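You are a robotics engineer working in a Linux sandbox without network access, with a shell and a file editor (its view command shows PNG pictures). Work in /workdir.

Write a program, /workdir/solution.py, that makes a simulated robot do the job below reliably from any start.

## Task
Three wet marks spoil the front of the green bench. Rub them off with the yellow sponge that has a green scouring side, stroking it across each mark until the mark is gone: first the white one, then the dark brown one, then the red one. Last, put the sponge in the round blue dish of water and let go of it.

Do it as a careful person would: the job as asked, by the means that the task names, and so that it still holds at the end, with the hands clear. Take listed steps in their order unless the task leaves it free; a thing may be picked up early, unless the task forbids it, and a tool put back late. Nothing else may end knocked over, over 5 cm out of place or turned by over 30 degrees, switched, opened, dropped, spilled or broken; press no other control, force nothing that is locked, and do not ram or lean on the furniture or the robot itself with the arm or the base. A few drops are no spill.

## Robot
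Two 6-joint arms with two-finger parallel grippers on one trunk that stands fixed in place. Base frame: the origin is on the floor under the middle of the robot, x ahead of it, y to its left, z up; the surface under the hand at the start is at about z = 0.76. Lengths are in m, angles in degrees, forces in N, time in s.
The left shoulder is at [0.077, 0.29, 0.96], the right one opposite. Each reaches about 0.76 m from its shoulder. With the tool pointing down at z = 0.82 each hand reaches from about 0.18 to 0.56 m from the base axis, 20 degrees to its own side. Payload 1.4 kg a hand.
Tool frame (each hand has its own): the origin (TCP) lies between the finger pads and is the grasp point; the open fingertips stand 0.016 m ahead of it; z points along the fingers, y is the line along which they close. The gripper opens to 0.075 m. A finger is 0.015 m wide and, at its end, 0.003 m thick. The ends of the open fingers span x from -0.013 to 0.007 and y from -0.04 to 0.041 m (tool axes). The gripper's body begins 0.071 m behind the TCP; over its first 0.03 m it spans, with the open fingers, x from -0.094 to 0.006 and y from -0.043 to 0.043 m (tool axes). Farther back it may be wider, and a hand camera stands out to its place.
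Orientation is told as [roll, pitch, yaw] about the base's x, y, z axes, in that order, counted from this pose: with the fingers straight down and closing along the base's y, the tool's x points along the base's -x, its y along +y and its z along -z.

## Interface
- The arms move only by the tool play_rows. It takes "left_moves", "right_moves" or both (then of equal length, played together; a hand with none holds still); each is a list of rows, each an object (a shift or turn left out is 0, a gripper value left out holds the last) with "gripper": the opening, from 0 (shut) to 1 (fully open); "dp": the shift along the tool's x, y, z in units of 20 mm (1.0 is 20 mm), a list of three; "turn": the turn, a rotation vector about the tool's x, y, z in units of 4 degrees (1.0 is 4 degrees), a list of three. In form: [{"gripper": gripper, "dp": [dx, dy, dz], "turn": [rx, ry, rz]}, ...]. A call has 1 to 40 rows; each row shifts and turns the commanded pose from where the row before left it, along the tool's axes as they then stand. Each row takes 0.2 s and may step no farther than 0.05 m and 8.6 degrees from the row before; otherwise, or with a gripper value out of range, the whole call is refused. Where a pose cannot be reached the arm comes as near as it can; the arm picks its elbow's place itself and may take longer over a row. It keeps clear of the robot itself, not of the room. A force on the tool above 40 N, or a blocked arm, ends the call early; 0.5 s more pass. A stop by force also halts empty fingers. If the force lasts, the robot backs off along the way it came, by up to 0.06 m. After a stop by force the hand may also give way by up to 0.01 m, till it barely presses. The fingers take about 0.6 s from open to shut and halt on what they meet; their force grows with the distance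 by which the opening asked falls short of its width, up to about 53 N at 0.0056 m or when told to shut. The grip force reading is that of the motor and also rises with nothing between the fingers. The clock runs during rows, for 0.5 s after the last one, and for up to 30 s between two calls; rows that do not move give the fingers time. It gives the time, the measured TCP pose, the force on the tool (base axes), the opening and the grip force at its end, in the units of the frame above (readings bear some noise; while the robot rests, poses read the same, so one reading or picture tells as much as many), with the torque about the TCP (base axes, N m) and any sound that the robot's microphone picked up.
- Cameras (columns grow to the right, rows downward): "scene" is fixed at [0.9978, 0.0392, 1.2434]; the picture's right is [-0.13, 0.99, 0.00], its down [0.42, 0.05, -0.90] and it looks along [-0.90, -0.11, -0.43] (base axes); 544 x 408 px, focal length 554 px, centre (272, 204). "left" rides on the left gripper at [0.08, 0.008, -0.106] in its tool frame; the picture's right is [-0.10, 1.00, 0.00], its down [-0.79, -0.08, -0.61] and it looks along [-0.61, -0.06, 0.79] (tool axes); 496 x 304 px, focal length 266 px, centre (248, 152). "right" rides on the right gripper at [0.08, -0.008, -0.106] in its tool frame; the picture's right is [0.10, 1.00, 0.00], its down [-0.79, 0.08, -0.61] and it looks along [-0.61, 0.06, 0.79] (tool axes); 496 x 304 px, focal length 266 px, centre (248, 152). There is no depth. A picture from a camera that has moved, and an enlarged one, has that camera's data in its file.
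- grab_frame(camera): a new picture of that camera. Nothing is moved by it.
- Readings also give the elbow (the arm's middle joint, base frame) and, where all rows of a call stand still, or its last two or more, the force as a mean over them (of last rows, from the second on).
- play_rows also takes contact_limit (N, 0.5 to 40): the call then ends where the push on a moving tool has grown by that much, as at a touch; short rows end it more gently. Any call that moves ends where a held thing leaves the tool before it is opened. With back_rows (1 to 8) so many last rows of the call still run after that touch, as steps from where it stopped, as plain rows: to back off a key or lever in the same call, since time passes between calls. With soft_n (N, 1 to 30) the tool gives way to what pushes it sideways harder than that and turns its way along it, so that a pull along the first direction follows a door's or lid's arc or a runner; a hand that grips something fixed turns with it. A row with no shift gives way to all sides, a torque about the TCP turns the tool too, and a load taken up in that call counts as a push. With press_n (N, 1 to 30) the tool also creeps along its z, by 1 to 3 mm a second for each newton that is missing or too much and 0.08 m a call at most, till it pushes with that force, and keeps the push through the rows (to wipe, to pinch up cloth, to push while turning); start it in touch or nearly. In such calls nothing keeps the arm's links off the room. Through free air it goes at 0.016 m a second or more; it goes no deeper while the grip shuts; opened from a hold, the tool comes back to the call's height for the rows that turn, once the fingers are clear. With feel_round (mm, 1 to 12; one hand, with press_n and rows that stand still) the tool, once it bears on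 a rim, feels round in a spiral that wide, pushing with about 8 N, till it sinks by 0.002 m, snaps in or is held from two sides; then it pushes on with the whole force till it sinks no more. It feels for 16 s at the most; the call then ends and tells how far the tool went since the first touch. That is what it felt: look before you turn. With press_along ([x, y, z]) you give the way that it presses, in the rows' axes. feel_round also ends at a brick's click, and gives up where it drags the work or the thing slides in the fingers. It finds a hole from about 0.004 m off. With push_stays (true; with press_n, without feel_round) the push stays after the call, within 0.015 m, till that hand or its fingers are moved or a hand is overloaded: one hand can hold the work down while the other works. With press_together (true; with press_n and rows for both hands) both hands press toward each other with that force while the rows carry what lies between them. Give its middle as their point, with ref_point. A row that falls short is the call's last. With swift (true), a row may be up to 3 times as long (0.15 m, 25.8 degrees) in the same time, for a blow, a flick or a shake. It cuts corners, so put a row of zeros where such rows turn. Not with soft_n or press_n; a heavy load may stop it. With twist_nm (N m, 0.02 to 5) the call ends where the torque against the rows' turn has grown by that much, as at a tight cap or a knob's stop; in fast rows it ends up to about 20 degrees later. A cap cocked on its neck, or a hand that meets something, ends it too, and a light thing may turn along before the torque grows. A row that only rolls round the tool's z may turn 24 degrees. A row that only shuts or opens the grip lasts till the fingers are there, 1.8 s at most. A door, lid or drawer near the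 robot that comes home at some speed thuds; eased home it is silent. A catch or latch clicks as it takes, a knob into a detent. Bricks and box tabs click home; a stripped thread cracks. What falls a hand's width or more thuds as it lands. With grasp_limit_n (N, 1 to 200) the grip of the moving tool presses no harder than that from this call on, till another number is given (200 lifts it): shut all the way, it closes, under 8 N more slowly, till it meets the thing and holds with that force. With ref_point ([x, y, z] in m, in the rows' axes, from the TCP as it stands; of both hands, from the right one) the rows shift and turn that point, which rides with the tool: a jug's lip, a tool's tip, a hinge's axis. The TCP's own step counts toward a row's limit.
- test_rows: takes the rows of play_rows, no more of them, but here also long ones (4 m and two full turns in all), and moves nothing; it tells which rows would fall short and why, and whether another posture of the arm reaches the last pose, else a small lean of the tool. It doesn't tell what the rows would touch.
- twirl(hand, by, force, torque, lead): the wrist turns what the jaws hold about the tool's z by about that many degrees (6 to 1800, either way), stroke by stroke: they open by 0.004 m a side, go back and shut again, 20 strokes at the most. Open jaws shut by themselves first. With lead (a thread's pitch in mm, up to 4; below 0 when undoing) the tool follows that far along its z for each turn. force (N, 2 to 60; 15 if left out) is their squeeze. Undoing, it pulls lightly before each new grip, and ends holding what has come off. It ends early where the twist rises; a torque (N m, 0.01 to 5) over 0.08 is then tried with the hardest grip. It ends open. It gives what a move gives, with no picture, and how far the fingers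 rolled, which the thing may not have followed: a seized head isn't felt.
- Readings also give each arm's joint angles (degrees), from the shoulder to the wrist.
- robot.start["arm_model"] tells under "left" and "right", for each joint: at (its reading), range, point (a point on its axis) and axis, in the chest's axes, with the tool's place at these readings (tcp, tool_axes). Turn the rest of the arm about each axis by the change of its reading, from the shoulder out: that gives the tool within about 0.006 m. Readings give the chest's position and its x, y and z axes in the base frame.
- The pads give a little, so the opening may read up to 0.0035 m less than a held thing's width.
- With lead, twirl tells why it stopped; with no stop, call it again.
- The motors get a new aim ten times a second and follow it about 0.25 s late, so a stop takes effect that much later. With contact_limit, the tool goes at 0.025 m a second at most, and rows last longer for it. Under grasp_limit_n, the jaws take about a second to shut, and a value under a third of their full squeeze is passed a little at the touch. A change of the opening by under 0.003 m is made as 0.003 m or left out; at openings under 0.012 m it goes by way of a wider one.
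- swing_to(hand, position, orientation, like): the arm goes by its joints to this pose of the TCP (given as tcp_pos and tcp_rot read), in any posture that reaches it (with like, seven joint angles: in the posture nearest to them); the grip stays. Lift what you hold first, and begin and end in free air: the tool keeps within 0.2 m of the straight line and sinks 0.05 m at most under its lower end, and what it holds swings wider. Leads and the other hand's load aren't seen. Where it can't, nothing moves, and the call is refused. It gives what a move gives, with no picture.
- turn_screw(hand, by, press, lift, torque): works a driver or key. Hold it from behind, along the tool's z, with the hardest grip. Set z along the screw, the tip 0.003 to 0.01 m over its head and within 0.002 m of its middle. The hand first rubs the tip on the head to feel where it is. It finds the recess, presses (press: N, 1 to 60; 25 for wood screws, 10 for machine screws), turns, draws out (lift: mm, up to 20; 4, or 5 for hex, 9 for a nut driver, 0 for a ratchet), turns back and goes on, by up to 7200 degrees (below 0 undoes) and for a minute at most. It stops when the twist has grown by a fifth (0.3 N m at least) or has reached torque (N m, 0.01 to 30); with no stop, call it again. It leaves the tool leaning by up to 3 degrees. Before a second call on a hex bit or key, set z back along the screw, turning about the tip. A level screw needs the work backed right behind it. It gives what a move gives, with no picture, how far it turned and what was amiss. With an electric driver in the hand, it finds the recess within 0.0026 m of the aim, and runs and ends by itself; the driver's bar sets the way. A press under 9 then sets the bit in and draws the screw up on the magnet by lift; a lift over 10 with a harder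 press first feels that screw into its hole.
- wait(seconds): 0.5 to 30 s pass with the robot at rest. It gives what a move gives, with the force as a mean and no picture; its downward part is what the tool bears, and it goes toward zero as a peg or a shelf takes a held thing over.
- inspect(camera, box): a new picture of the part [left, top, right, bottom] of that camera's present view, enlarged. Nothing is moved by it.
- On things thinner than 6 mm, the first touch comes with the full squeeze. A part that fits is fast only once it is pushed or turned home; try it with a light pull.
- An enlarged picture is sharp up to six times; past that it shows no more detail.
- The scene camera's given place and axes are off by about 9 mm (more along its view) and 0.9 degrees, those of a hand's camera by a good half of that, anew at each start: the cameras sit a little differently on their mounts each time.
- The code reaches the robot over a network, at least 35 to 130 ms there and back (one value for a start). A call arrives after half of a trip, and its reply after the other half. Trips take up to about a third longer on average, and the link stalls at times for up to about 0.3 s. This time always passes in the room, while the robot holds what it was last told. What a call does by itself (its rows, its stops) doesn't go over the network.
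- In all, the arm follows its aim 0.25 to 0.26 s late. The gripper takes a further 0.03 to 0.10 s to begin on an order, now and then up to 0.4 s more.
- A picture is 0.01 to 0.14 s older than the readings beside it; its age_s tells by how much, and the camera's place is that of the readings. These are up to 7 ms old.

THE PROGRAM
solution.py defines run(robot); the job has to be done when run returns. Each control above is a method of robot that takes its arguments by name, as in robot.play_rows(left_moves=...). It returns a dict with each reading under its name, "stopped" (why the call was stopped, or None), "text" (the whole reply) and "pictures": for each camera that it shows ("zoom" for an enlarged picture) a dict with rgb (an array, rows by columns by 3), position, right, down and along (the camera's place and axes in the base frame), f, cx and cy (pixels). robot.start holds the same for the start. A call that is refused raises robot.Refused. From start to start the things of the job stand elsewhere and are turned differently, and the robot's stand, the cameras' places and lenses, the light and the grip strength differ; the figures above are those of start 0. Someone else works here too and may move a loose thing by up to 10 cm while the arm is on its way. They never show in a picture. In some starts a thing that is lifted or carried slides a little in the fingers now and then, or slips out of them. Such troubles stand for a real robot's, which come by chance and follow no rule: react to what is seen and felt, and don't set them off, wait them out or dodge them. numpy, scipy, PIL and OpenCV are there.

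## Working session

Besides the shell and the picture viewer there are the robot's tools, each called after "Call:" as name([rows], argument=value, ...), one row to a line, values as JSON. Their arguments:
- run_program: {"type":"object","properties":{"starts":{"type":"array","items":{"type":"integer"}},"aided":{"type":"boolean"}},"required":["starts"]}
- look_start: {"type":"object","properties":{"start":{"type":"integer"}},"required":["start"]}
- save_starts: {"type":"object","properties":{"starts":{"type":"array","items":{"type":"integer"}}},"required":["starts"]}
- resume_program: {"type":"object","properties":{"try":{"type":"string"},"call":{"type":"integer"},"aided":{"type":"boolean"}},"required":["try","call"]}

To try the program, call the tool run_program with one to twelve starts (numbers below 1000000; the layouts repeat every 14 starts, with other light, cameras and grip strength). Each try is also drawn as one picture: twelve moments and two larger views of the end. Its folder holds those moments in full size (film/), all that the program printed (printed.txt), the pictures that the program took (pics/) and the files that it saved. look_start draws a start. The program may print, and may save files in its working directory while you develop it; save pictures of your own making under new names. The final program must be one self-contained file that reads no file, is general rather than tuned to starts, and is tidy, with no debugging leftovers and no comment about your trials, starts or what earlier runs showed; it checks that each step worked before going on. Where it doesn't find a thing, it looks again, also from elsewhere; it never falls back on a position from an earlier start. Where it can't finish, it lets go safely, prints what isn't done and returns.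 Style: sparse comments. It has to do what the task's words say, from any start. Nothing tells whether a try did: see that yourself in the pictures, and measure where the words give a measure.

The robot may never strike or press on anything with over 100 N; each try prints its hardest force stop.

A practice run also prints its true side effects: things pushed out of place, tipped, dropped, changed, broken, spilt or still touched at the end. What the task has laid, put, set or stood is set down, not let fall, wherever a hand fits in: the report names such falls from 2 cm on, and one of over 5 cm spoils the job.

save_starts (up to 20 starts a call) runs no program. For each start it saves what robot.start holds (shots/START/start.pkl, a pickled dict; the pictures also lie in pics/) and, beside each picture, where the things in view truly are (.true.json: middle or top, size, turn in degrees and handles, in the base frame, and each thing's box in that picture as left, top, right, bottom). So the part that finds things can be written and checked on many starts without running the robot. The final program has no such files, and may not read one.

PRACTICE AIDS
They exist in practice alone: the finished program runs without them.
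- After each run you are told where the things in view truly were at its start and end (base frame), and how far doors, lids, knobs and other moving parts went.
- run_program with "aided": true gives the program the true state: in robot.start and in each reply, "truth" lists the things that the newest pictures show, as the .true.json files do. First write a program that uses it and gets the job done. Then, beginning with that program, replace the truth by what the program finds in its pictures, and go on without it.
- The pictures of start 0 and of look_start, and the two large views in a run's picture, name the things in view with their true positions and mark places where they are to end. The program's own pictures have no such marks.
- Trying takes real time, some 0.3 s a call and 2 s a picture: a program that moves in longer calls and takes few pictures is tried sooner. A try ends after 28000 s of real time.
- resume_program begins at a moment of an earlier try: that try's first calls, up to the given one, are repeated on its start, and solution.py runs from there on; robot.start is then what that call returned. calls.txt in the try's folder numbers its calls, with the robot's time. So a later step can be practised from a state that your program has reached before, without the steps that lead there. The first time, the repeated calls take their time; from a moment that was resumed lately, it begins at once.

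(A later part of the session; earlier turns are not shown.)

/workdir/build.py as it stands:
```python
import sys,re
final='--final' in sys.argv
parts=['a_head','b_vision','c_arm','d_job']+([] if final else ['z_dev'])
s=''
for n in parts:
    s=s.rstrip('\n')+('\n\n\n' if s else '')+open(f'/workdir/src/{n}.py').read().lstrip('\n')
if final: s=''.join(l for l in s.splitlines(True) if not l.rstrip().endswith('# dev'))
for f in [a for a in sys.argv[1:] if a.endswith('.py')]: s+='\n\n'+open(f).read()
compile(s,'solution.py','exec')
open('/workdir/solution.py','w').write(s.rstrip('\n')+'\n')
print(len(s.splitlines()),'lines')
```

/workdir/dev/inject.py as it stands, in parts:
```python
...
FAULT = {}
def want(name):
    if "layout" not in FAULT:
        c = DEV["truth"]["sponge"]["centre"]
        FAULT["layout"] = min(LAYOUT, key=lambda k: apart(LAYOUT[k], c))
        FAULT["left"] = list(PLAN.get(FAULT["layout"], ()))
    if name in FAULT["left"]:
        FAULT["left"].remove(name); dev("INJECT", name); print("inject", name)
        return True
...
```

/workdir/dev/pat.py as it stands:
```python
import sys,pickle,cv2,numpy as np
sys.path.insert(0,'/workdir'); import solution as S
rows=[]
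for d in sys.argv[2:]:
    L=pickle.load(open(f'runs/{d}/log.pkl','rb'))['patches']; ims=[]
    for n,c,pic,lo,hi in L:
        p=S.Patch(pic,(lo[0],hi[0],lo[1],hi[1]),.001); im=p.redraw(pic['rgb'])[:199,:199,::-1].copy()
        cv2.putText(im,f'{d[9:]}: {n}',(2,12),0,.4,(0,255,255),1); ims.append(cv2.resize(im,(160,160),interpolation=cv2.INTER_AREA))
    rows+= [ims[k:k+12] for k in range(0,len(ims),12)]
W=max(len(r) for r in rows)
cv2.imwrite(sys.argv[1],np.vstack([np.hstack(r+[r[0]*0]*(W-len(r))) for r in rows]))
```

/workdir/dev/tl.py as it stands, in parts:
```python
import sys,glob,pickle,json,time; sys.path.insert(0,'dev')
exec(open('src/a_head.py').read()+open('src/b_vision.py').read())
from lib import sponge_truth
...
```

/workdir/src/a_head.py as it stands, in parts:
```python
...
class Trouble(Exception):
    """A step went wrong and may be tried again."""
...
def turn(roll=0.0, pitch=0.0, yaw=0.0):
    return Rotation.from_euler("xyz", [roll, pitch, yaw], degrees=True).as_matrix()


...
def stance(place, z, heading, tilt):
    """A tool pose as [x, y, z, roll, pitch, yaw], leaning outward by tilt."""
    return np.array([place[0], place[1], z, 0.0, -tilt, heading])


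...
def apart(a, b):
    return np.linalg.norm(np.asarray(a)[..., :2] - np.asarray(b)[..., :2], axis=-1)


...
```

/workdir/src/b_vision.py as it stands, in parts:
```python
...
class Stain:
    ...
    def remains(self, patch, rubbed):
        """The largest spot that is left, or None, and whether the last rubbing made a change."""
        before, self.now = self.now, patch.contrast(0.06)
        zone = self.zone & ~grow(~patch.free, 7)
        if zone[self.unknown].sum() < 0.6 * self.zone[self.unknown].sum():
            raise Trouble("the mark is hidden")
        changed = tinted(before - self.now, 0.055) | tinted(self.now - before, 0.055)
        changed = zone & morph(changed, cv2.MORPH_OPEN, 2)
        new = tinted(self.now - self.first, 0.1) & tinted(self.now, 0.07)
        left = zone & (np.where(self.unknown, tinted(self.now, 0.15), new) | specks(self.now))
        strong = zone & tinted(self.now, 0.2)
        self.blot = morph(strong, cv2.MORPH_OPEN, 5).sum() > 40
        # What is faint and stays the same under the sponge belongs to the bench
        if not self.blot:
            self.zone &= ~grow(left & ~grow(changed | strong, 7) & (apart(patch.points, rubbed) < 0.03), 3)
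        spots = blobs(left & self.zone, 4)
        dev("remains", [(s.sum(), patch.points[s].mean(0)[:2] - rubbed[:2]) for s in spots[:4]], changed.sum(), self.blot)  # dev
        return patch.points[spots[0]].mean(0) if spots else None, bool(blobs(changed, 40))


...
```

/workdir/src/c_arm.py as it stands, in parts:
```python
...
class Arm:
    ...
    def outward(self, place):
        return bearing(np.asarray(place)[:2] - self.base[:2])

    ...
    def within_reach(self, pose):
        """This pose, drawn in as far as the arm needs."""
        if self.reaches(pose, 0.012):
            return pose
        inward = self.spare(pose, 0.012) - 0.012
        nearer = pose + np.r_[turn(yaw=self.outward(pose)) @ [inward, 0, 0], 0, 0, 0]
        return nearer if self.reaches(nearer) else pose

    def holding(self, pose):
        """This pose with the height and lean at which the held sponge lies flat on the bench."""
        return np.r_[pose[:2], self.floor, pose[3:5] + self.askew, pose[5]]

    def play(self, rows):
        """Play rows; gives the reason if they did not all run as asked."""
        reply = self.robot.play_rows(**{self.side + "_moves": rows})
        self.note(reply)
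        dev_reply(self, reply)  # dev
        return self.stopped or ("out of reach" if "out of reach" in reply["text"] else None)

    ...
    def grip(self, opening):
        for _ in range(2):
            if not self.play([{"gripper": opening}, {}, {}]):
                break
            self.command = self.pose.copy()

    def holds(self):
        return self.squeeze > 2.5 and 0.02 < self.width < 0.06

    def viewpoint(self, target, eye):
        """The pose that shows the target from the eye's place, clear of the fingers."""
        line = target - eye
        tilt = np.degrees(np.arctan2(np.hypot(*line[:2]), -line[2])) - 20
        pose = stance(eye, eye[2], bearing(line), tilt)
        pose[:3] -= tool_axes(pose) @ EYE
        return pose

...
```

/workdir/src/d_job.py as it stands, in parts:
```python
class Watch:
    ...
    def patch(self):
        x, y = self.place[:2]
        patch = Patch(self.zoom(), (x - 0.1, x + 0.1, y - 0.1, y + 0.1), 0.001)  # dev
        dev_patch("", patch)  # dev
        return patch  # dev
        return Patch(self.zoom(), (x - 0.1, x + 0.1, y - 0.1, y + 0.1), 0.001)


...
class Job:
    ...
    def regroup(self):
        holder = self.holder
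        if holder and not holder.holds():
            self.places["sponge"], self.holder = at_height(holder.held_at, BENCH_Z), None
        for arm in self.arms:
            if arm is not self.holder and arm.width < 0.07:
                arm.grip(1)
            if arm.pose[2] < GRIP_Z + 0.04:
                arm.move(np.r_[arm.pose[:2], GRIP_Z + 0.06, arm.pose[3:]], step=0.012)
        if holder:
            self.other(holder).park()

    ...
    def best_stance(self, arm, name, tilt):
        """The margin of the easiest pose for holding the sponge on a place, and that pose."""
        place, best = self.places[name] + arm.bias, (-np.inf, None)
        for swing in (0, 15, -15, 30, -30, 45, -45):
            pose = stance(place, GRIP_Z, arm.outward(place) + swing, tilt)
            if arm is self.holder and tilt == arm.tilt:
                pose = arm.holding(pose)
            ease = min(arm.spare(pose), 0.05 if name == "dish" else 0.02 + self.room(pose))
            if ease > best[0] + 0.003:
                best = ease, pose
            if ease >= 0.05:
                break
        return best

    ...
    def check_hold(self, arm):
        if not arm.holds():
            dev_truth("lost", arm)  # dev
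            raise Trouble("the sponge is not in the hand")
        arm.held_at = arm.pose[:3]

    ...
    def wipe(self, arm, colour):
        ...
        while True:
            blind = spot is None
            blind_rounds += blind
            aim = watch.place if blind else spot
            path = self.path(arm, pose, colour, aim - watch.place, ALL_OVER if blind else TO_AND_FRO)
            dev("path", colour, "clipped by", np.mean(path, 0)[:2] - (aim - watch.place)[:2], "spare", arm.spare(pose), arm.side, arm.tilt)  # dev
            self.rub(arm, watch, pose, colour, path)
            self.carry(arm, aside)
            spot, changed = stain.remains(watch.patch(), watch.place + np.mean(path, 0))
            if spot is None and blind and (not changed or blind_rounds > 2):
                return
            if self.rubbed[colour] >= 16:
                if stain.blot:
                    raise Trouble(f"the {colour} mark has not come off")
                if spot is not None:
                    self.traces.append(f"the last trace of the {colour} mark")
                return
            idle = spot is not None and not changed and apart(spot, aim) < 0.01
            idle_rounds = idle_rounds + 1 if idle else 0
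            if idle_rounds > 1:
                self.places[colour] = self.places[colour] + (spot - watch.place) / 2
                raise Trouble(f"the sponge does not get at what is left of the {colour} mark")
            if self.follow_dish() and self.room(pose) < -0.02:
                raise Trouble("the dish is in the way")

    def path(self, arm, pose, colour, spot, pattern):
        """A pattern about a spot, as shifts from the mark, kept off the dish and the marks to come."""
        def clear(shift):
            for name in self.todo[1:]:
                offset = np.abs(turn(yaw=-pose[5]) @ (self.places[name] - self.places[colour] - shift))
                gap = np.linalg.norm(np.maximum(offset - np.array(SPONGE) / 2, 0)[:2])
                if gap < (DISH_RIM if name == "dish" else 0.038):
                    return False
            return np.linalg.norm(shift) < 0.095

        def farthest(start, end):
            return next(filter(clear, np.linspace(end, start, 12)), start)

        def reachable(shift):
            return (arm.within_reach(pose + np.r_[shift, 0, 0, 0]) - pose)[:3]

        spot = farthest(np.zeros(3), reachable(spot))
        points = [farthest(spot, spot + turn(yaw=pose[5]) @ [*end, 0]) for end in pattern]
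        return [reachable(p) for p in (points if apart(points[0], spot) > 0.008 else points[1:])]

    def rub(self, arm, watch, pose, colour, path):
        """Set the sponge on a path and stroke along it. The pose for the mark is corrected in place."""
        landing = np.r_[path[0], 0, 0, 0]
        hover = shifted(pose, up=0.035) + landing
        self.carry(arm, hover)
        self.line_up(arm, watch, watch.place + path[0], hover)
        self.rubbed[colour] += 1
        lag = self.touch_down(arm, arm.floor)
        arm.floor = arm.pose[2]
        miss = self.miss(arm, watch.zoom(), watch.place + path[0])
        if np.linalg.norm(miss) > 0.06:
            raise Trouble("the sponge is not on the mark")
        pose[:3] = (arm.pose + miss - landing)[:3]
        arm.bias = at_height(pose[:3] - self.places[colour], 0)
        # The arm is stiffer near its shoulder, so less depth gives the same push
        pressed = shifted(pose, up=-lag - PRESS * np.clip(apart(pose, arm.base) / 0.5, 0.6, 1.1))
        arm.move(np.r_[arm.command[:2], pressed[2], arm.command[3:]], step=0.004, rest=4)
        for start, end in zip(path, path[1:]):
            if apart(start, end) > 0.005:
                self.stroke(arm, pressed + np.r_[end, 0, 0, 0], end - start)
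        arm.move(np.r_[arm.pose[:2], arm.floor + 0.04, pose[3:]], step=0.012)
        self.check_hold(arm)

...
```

```bash
cd /workdir && python - <<'E'
def sub(p,old,new):
    s=open(p).read(); assert s.count(old)==1,(s.count(old),old); open(p,'w').write(s.replace(old,new))
J,A='src/d_job.py','src/c_arm.py'
sub(J,'''            pose = stance(place, GRIP_Z, arm.outward(place) + swing, tilt)
            if arm is self.holder and tilt == arm.tilt:
                pose = arm.holding(pose)
''','''            pose = arm.holding(stance(place, GRIP_Z, arm.outward(place) + swing, tilt))
''')
sub(J,'''stain.remains(watch.patch(), watch.place + np.mean(path, 0))''','''stain.remains(watch.patch(), aim)''')
sub(J,'''                self.places[colour] = self.places[colour] + (spot - watch.place) / 2
''','''                shift = self.farthest(pose, colour, np.zeros(3), (spot - watch.place) / 2)
                self.places[colour] = self.places[colour] + shift
''')
s=open(J).read()
a=s.index('    def path(self'); b=s.index('    def rub(self')
s=s[:a]+'''    def farthest(self, pose, colour, start, end):
        """How far the sponge may go between two shifts from a mark, short of the dish and marks to come."""
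        def clear(shift):
            for name in self.todo[1:]:
                offset = np.abs(turn(yaw=-pose[5]) @ (self.places[name] - self.places[colour] - shift))
                gap = np.linalg.norm(np.maximum(offset - np.array(SPONGE) / 2, 0)[:2])
                if gap < (DISH_RIM if name == "dish" else 0.038):
                    return False
            return np.linalg.norm(shift) < 0.095

        return next(filter(clear, np.linspace(end, start, 12)), start)

    def path(self, arm, pose, colour, spot, pattern):
        """A pattern about a spot, as shifts from the mark."""
        def reachable(shift):
            return (arm.within_reach(pose + np.r_[shift, 0, 0, 0]) - pose)[:3]

        spot = self.farthest(pose, colour, np.zeros(3), reachable(spot))
        points = [self.farthest(pose, colour, spot, spot + turn(yaw=pose[5]) @ [*end, 0]) for end in pattern]
        return [reachable(p) for p in (points if apart(points[0], spot) > 0.008 else points[1:])]

'''+s[b:]
open(J,'w').write(s)
sub(J,'''        if holder and not holder.holds():
''','''        if holder and not holder.tighten():
''')
sub(A,'''        return self.squeeze > 2.5 and 0.02 < self.width < 0.06
''','''        return self.squeeze > 2.5 and 0.02 < self.width < 0.06

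    def tighten(self):
        """Shut a slack grip again; tells whether the sponge is still in it."""
        for _ in range(2):
            if not self.holds():
                self.grip(SQUEEZE)
        return self.holds()
''')
sub(J,'''raise Trouble("the sponge is not in the hand")''','''raise Trouble("the hand does not feel the sponge")''')
sub('src/b_vision.py','''# What is faint and stays the same under the sponge belongs to the bench''','''# What is faint and stays the same when it is rubbed belongs to the bench''')
E
grep -n "holding" src/*.py
cat >> dev/inject.py <<'E'
_check = Job.check_hold
def check_hold(self, arm):
    k = FAULT["check", self.todo[0]] = FAULT.get(("check", self.todo[0]), 0) + 1
    if want(f"slack {self.todo[0]} {k}"):
        arm.play([{"gripper": 0.6}, {}])
    _check(self, arm)
Job.check_hold = check_hold
E
cat > dev/plan2.py <<'E'
PLAN = {12: ["sponge far", "before brown 1"], 6: ["slack white 1", "slack brown 9", "slack dish 1"], 1: ["slack white 10", "slack red 2", "slack dish 6"],
        5: ["slack dish 3", "slack dish 7"]}
E
python build.py dev/plan2.py dev/inject.py
```

```text
src/c_arm.py:79:    def holding(self, pose):
src/d_job.py:163:        """The margin of the easiest pose for holding the sponge on a place, and that pose."""
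src/d_job.py:166:            pose = arm.holding(stance(place, GRIP_Z, arm.outward(place) + swing, tilt))
src/d_job.py:421:        pose = giver.holding(self.free_spot(giver, taker, errands))
1501 lines
```

Call:
run_program(starts=[264,272,267,271], aided=true)

```text
start 264: the program ran to its end; ended at 639 s after 548 calls; force stops 0; side effects: none; picture: runs/048_start264/film.png
truly, at the start (base frame, m): sponge middle [0.538, 0.239, 0.776]; blue water dish middle [0.516, -0.199, 0.787], turned 127.0 degrees
truly, at the end (base frame, m): sponge middle [0.51, -0.187, 0.78]; blue water dish middle [0.518, -0.198, 0.787], turned 127.0 degrees
inject sponge far
setback: the sponge has moved
inject before brown 1
setback: the hand does not feel the sponge
setback: the sponge does not get at what is left of the brown mark
done

start 272: the program ran to its end; ended at 499 s after 412 calls; force stops 0; side effects: none; picture: runs/048_start272/film.png
truly, at the start (base frame, m): sponge middle [0.486, 0.213, 0.776]; blue water dish middle [0.457, -0.235, 0.787], turned 154.0 degrees
truly, at the end (base frame, m): sponge middle [0.469, -0.229, 0.78]; blue water dish middle [0.467, -0.233, 0.787], turned 154.0 degrees
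inject slack white 1
inject slack brown 9
inject slack dish 1
done

start 267: the program ran to its end; ended at 399 s after 370 calls; force stops 0; side effects: none; picture: runs/048_start267/film.png
truly, at the start (base frame, m): sponge middle [0.448, 0.219, 0.776]; blue water dish middle [0.351, -0.161, 0.787], turned 25.0 degrees
truly, at the end (base frame, m): sponge middle [0.35, -0.162, 0.78]; blue water dish middle [0.352, -0.163, 0.787], turned 25.0 degrees
inject slack white 10
inject slack red 2
inject slack dish 6
done

start 271: the program ran to its end; ended at 482 s after 406 calls; force stops 0; side effects: none; picture: runs/048_start271/film.png
truly, at the start (base frame, m): sponge middle [0.511, 0.193, 0.776]; blue water dish middle [0.465, -0.211, 0.787], turned 89.0 degrees
truly, at the end (base frame, m): sponge middle [0.468, -0.207, 0.78]; blue water dish middle [0.465, -0.211, 0.787], turned 89.0 degrees
setback: the sponge does not get at what is left of the white mark
inject slack dish 3
inject slack dish 7
done
```

```bash
cd /workdir && for s in 264 271 272; do echo == $s; grep "share\|path\|remains\|TROUBLE\|pick\|INJECT\|lay down\|gripped\|overlap" runs/048_start$s/log.txt | cut -c1-190; done; python dev/pat.py /tmp/pat.png 048_start264 048_start271 048_start272 048_start267
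```

```text
== 264
[14 15.6] INJECT sponge far
[14 15.6] share [('sponge', 'left', 0.0, 11.86), ('white', 'left', 0.0, 14.8), ('brown', 'left', 0.18, 3.4), ('red', 'left', 0.0, 0.0), ('dish', 'right', 0.0, 14.1)]
[14 15.6] pick left flat [0.4687 0.3252 0.7755] 30.772860260176618 0.05 [  0.4687   0.3252   0.7865   0.     -40.      30.7729]
[16 20.5] TROUBLE the sponge has moved
[21 24.9] share [('sponge', 'left', 0.0, 11.38), ('white', 'left', 0.0, 14.8), ('brown', 'left', 0.18, 3.4), ('red', 'left', 0.0, 0.0), ('dish', 'right', 0.0, 14.1)]
[21 24.9] pick left flat [0.5154 0.2458 0.7755] 30.128552714269755 0.05 [  0.5154   0.2458   0.7865   0.     -40.      30.1286]
[37 40.6] gripped left [  0.5449   0.2437   0.7823   2.5    -36.1     29.6   ] err [ 0.0032 -0.0012  0.006 ] 0.0315 9.3 sponge [0.542, 0.24, 0.777] zs [0.765 0.766 0.766 0.765] rel [-0.0043 
[39 42.2] share [('white', 'left', 0.0, 14.8), ('brown', 'left', 0.88, 3.4), ('red', 'left', 0.0, 0.0), ('dish', 'right', 0.0, 14.62)]
[40 42.2] overlap 0.75 8.7 0.0314
[44 48.9] path white clipped by [ 0.0015 -0.0004] spare 0.05 left 40.0
[63 71.5] remains [(183, array([0.0042, 0.0234])), (31, array([ 0.0125, -0.0203]))] 2217 True
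[64 71.5] path white clipped by [ 0.0015 -0.0004] spare 0.05 left 40.0
[81 94.0] remains [(27, array([ 0.0088, -0.0438]))] 281 False
[82 94.0] path white clipped by [ 0.0057 -0.0017] spare 0.05 left 40.0
[100 117.0] remains [] 30 False
[101 117.0] path white clipped by [0.0007 0.0015] spare 0.05 left 40.0
[122 143.8] remains [] 0 False
[123 143.8] share [('brown', 'left', 3.4, 3.4), ('red', 'left', 0.0, 0.0), ('dish', 'right', 0.0, 15.15)]
[124 143.8] overlap 0.75 8.4 0.0314
[124 143.8] INJECT before brown 1
[129 150.9] TROUBLE the hand does not feel the sponge
[138 161.9] share [('sponge', 'left', 0.0, 11.92), ('brown', 'left', 3.4, 3.4), ('red', 'left', 0.0, 0.0), ('dish', 'right', 0.0, 15.15)]
[138 161.9] pick left flat [0.5231 0.2381 0.7755] -13.265886036561373 0.05 [  0.5231   0.2381   0.7865   0.     -40.     -13.2659]
[153 175.8] gripped left [  0.5425   0.231    0.7809  -1.1    -34.3    -12.9   ] err [0.0035 0.0011 0.0079] 0.031 8.3 sponge [0.543, 0.23, 0.778] zs [0.766 0.766 0.766 0.766] rel [ 0.0007 -0
[155 177.4] share [('brown', 'right', 3.4, 13.75), ('red', 'right', 0.0, 0.0), ('dish', 'right', 0.0, 15.5)]
[155 177.4] lay down [  0.4957  -0.0068   0.7809  -1.1    -34.3     -0.6674]
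[200 227.8] share [('sponge', 'right', 0.0, 0.0), ('brown', 'right', 3.4, 13.75), ('red', 'right', 0.0, 0.0), ('dish', 'right', 0.0, 15.5)]
[200 227.8] pick right flat [ 0.4871 -0.0219  0.7755] 2.8331465717682285 0.05 [  0.4871  -0.0219   0.7865   0.     -40.       2.8331]
[212 239.4] gripped right [  0.4988  -0.0133   0.7858  -2.2    -36.3      2.2   ] err [0.0032 0.0034 0.0064] 0.0315 9.3 sponge [0.496, -0.01, 0.778] zs [0.766 0.765 0.766 0.767] rel [-0.0027
[219 246.5] path brown clipped by [-0.0228 -0.0138] spare -0.004999999999999998 right 40.0
[241 269.0] remains [(58, array([ 0.0013, -0.0255])), (19, array([0.0126, 0.0187]))] 1660 False
[242 269.0] path brown clipped by [-0.0234 -0.0126] spare -0.014999999999999998 right 40.0
[259 289.5] remains [(17, array([0.0109, 0.0444]))] 209 False
[260 289.5] path brown clipped by [-0.0488 -0.0296] spare -0.014999999999999998 right 40.0
[278 312.1] remains [(17, array([0.0008, 0.0002]))] 141 False
[279 312.1] path brown clipped by [-0.0494 -0.0302] spare -0.014999999999999998 right 40.0
[296 334.1] remains [(11, array([-0.0002,  0.0005]))] 0 False
[297 334.1] path brown clipped by [-0.0487 -0.0298] spare -0.014999999999999998 right 40.0
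[314 355.9] remains [(15, array([0.0003, 0.0001]))] 0 False
[314 355.9] TROUBLE the sponge does not get at what is left of the brown mark
[316 358.8] share [('brown', 'right', 14.62, 13.75), ('red', 'right', 0.18, 0.0), ('dish', 'right', 0.0, 15.5)]
[317 358.8] overlap 0.78 8.0 0.0315
[321 364.8] path brown clipped by [-0.0398 -0.024 ] spare -0.024999999999999998 right 40.0
[341 388.3] remains [] 56 False
[342 388.3] path brown clipped by [-0.0445 -0.0269] spare -0.024999999999999998 right 40.0
[362 414.5] remains [] 0 False
[363 414.5] share [('red', 'right', 0.18, 0.0), ('dish', 'right', 0.0, 15.5)]
[364 414.5] overlap 0.78 8.0 0.0315
[368 420.1] path red clipped by [0.0012 0.0011] spare 0.045 right 40.0
[385 444.5] remains [(86, array([-0.009 ,  0.0042])), (39, array([ 0.0096, -0.0115])), (30, array([ 0.0013, -0.022 ]))] 1337 True
[386 444.5] path red clipped by [0.0012 0.0011] spare 0.04 right 40.0
[403 469.5] remains [(40, array([0.0011, 0.0087])), (18, array([ 0.0192, -0.015 ]))] 297 False
[404 469.5] path red clipped by [0.0012 0.0011] spare 0.04 right 40.0
[423 495.0] remains [(65, array([ 0.0197, -0.0255])), (38, array([0.002 , 0.0029]))] 184 True
[424 495.0] path red clipped by [0.0012 0.0011] spare 0.045 right 40.0
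[442 520.1] remains [(55, array([-0.0172,  0.0266]))] 152 False
[443 520.1] path red clipped by [0.0006 0.0006] spare 0.04 right 40.0
[465 548.6] remains [] 92 False
[466 548.6] path red clipped by [-0.0015 -0.0013] spare 0.04 right 40.0
[492 581.2] remains [] 0 False
[493 581.2] share [('dish', 'right', 0.0, 15.5)]
[494 581.2] overlap 0.81 7.8 0.0315
== 271
[14 15.0] share [('sponge', 'left', 0.0, 11.62), ('white', 'left', 0.0, 0.7), ('brown', 'left', 0.18, 0.0), ('red', 'left', 0.0, 0.0), ('dish', 'right', 0.0, 3.58)]
[14 15.0] pick left flat [0.5039 0.1992 0.7755] 110.08978684747693 0.05 [  0.5039   0.1992   0.7865   0.     -40.     -69.9102]
[37 35.9] gripped left [  0.5135   0.1963   0.7904  -3.8    -38.4    -67.9   ] err [0.0001 0.0001 0.    ] 0.0313 7.7 sponge [0.516, 0.193, 0.778] zs [0.765 0.766 0.767 0.767] rel [ 0.004   0
[39 37.6] share [('white', 'left', 0.0, 0.7), ('brown', 'left', 0.35, 0.0), ('red', 'left', 0.0, 0.0), ('dish', 'right', 0.0, 13.92)]
[40 37.6] overlap 0.83 7.5 0.0313
[44 43.7] path white clipped by [ 0.0015 -0.0006] spare 0.05 left 40.0
[61 66.2] remains [(30, array([ 0.0095, -0.0063]))] 2659 False
[62 66.2] path white clipped by [ 0.0015 -0.0006] spare 0.05 left 40.0
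[79 89.5] remains [(28, array([-0.005 ,  0.0003]))] 73 False
[80 89.5] path white clipped by [ 0.0015 -0.0006] spare 0.05 left 40.0
[97 112.5] remains [(23, array([-0.0014,  0.0008]))] 24 False
[97 112.5] TROUBLE the sponge does not get at what is left of the white mark
[99 115.4] share [('white', 'left', 0.0, 0.7), ('brown', 'left', 0.35, 0.0), ('red', 'left', 0.0, 0.0), ('dish', 'right', 0.0, 13.92)]
[100 115.4] overlap 0.84 7.9 0.0313
[104 120.5] path white clipped by [ 0.0015 -0.0006] spare 0.05 left 40.0
[121 143.5] remains [] 27 False
[122 143.5] path white clipped by [-0.0003  0.0011] spare 0.05 left 40.0
[142 170.1] remains [] 14 False
[143 170.1] share [('brown', 'left', 0.35, 0.0), ('red', 'left', 0.0, 0.0), ('dish', 'right', 0.0, 13.92)]
[144 170.1] overlap 0.85 7.8 0.0313
[148 174.8] path brown clipped by [ 0.0014 -0.0008] spare 0.04 left 40.0
[165 200.2] remains [] 2026 False
[166 200.2] path brown clipped by [-0.0017  0.0011] spare 0.04 left 40.0
[189 231.3] remains [] 8 False
[190 231.3] share [('red', 'left', 0.0, 0.0), ('dish', 'right', 0.0, 13.92)]
[191 231.3] overlap 0.86 8.2 0.0313
[195 235.3] path red clipped by [ 0.0013 -0.0009] spare 0.05 left 40.0
[213 258.6] remains [(39, array([-0.0128,  0.0168])), (14, array([-0.0095, -0.0003])), (8, array([0.0069, 0.0021]))] 1608 False
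[214 258.6] path red clipped by [ 0.0013 -0.0009] spare 0.05 left 40.0
[232 281.9] remains [(61, array([-0.0044,  0.0026]))] 204 False
[233 281.9] path red clipped by [ 0.0013 -0.0009] spare 0.05 left 40.0
[251 305.7] remains [(54, array([-0.0025,  0.0038]))] 118 False
[252 305.7] path red clipped by [ 0.0013 -0.0009] spare 0.05 left 40.0
[269 328.2] remains [] 81 False
[270 328.2] path red clipped by [-0.0017  0.0011] spare 0.05 left 40.0
[291 356.2] remains [] 4 False
[292 356.2] share [('dish', 'right', 0.0, 13.92)]
[293 359.8] lay down [  0.4394   0.       0.7859  -3.8    -38.4     -0.2689]
[297 365.3] INJECT slack dish 3
[317 387.1] INJECT slack dish 7
[340 411.8] share [('sponge', 'right', 0.0, 0.0), ('dish', 'right', 0.0, 13.93)]
[340 411.8] pick right flat [ 0.4503 -0.0097  0.7755] 160.0336053506256 0.05 [  0.4503  -0.0097   0.7865   0.     -20.     -19.9664]
[353 424.3] gripped right [  0.4532  -0.0073   0.7946   0.2    -18.     -20.    ] err [0.0084 0.0002 0.0057] 0.0311 8.8 sponge [0.452, -0.007, 0.777] zs [0.765 0.764 0.765 0.766] rel [-0.001
== 272
[14 15.3] share [('sponge', 'left', 0.0, 11.62), ('white', 'left', 0.0, 0.88), ('brown', 'left', 0.18, 0.0), ('red', 'left', 0.0, 0.0), ('dish', 'right', 0.0, 14.1)]
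[14 15.3] pick left flat [0.4849 0.2174 0.7755] 112.01563830833966 0.05 [  0.4849   0.2174   0.7865   0.     -40.     -67.9844]
[30 31.6] gripped left [  0.4877   0.2097   0.7869   0.6    -37.1    -69.7   ] err [-0.0002  0.0002  0.0013] 0.0299 9.9 sponge [0.487, 0.208, 0.778] zs [0.765 0.767 0.766 0.767] rel [ 0.0014
[32 33.3] INJECT slack white 1
[33 34.5] share [('white', 'left', 0.0, 0.88), ('brown', 'right', 0.0, 0.52), ('red', 'right', 0.0, 0.0), ('dish', 'right', 0.0, 14.45)]
[34 34.5] overlap 0.91 5.4 0.0456
[38 40.6] path white clipped by [ 0.0015 -0.0006] spare 0.05 left 40.0
[55 63.6] remains [(28, array([-0.013 , -0.0183])), (22, array([0.0031, 0.0201])), (19, array([ 0.0036, -0.0391])), (19, array([0.0176, 0.0049]))] 2517 False
[56 63.6] path white clipped by [ 0.0137 -0.0035] spare 0.05 left 40.0
[73 84.7] remains [(22, array([0.0161, 0.0384])), (19, array([ 0.0126, -0.0196])), (19, array([0.0306, 0.0232]))] 113 False
[74 84.7] path white clipped by [ 0.0015 -0.0006] spare 0.05 left 40.0
[91 107.8] remains [(28, array([-0.0032, -0.0584]))] 44 False
[92 107.8] path white clipped by [0.0106 0.0026] spare 0.05 left 40.0
[110 130.0] remains [] 31 False
[111 130.0] path white clipped by [-0.0007  0.001 ] spare 0.05 left 40.0
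[132 157.7] remains [] 0 False
[133 157.7] share [('brown', 'right', 0.0, 0.52), ('red', 'right', 0.0, 0.0), ('dish', 'right', 0.0, 14.45)]
[134 161.5] lay down [  0.438   -0.045    0.7855   0.6    -37.1     -4.3568]
[158 190.7] share [('sponge', 'right', 0.0, 0.0), ('brown', 'right', 0.0, 0.53), ('red', 'right', 0.0, 0.0), ('dish', 'right', 0.0, 14.45)]
[158 190.7] pick right flat [ 0.4384 -0.0425  0.7755] -5.901117418458933 0.05 [  0.4384  -0.0425   0.7865   0.     -40.      -5.9011]
[170 203.2] gripped right [  0.4475  -0.0433   0.7886   0.7    -36.4     -8.8   ] err [-0.0003  0.0009  0.0026] 0.0313 10.1 sponge [0.447, -0.04, 0.777] zs [0.765 0.765 0.767 0.766] rel [-0.
[177 210.3] path brown clipped by [0.0016 0.0004] spare 0.05 right 40.0
[179 214.8] INJECT slack brown 9
[199 239.8] remains [] 1932 False
[200 239.8] path brown clipped by [-0.0019 -0.0005] spare 0.045 right 40.0
[221 270.9] remains [] 0 False
[222 270.9] share [('red', 'right', 0.0, 0.0), ('dish', 'right', 0.0, 14.45)]
[223 270.9] overlap 0.88 4.1 0.0459
[224 274.6] lay down [  0.4316  -0.0467   0.789    0.7    -36.4     14.5044]
[248 298.5] share [('sponge', 'right', 0.0, 0.06), ('red', 'right', 0.0, 0.0), ('dish', 'right', 0.0, 14.45)]
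[248 298.5] pick right flat [ 0.4289 -0.0427  0.7755] 17.374642823173705 0.05 [  0.4289  -0.0427   0.7865   0.     -30.      17.3746]
[260 309.3] gripped right [  0.4337  -0.0405   0.7902   2.4    -26.6     15.2   ] err [-0.0011  0.004   0.0026] 0.032 8.4 sponge [0.435, -0.036, 0.777] zs [0.765 0.764 0.765 0.766] rel [ 0.0
[266 315.7] path red clipped by [0.0012 0.0011] spare 0.05 right 30.0
[283 338.5] remains [(32, array([0.0085, 0.0069]))] 1477 False
[284 338.5] path red clipped by [0.0012 0.0011] spare 0.05 right 30.0
[301 362.5] remains [(83, array([-0.007 , -0.0018]))] 157 True
[302 362.5] path red clipped by [0.0012 0.0011] spare 0.05 right 30.0
[320 387.1] remains [(84, array([0.0027, 0.0035]))] 172 True
[321 387.1] path red clipped by [0.0012 0.0011] spare 0.05 right 30.0
[338 411.2] remains [] 121 False
[339 411.2] path red clipped by [-0.0015 -0.0013] spare 0.05 right 30.0
[360 439.6] remains [] 0 False
[361 439.6] share [('dish', 'right', 0.0, 14.45)]
[362 439.6] overlap 0.76 7.6 0.0316
[364 445.5] INJECT slack dish 1
```

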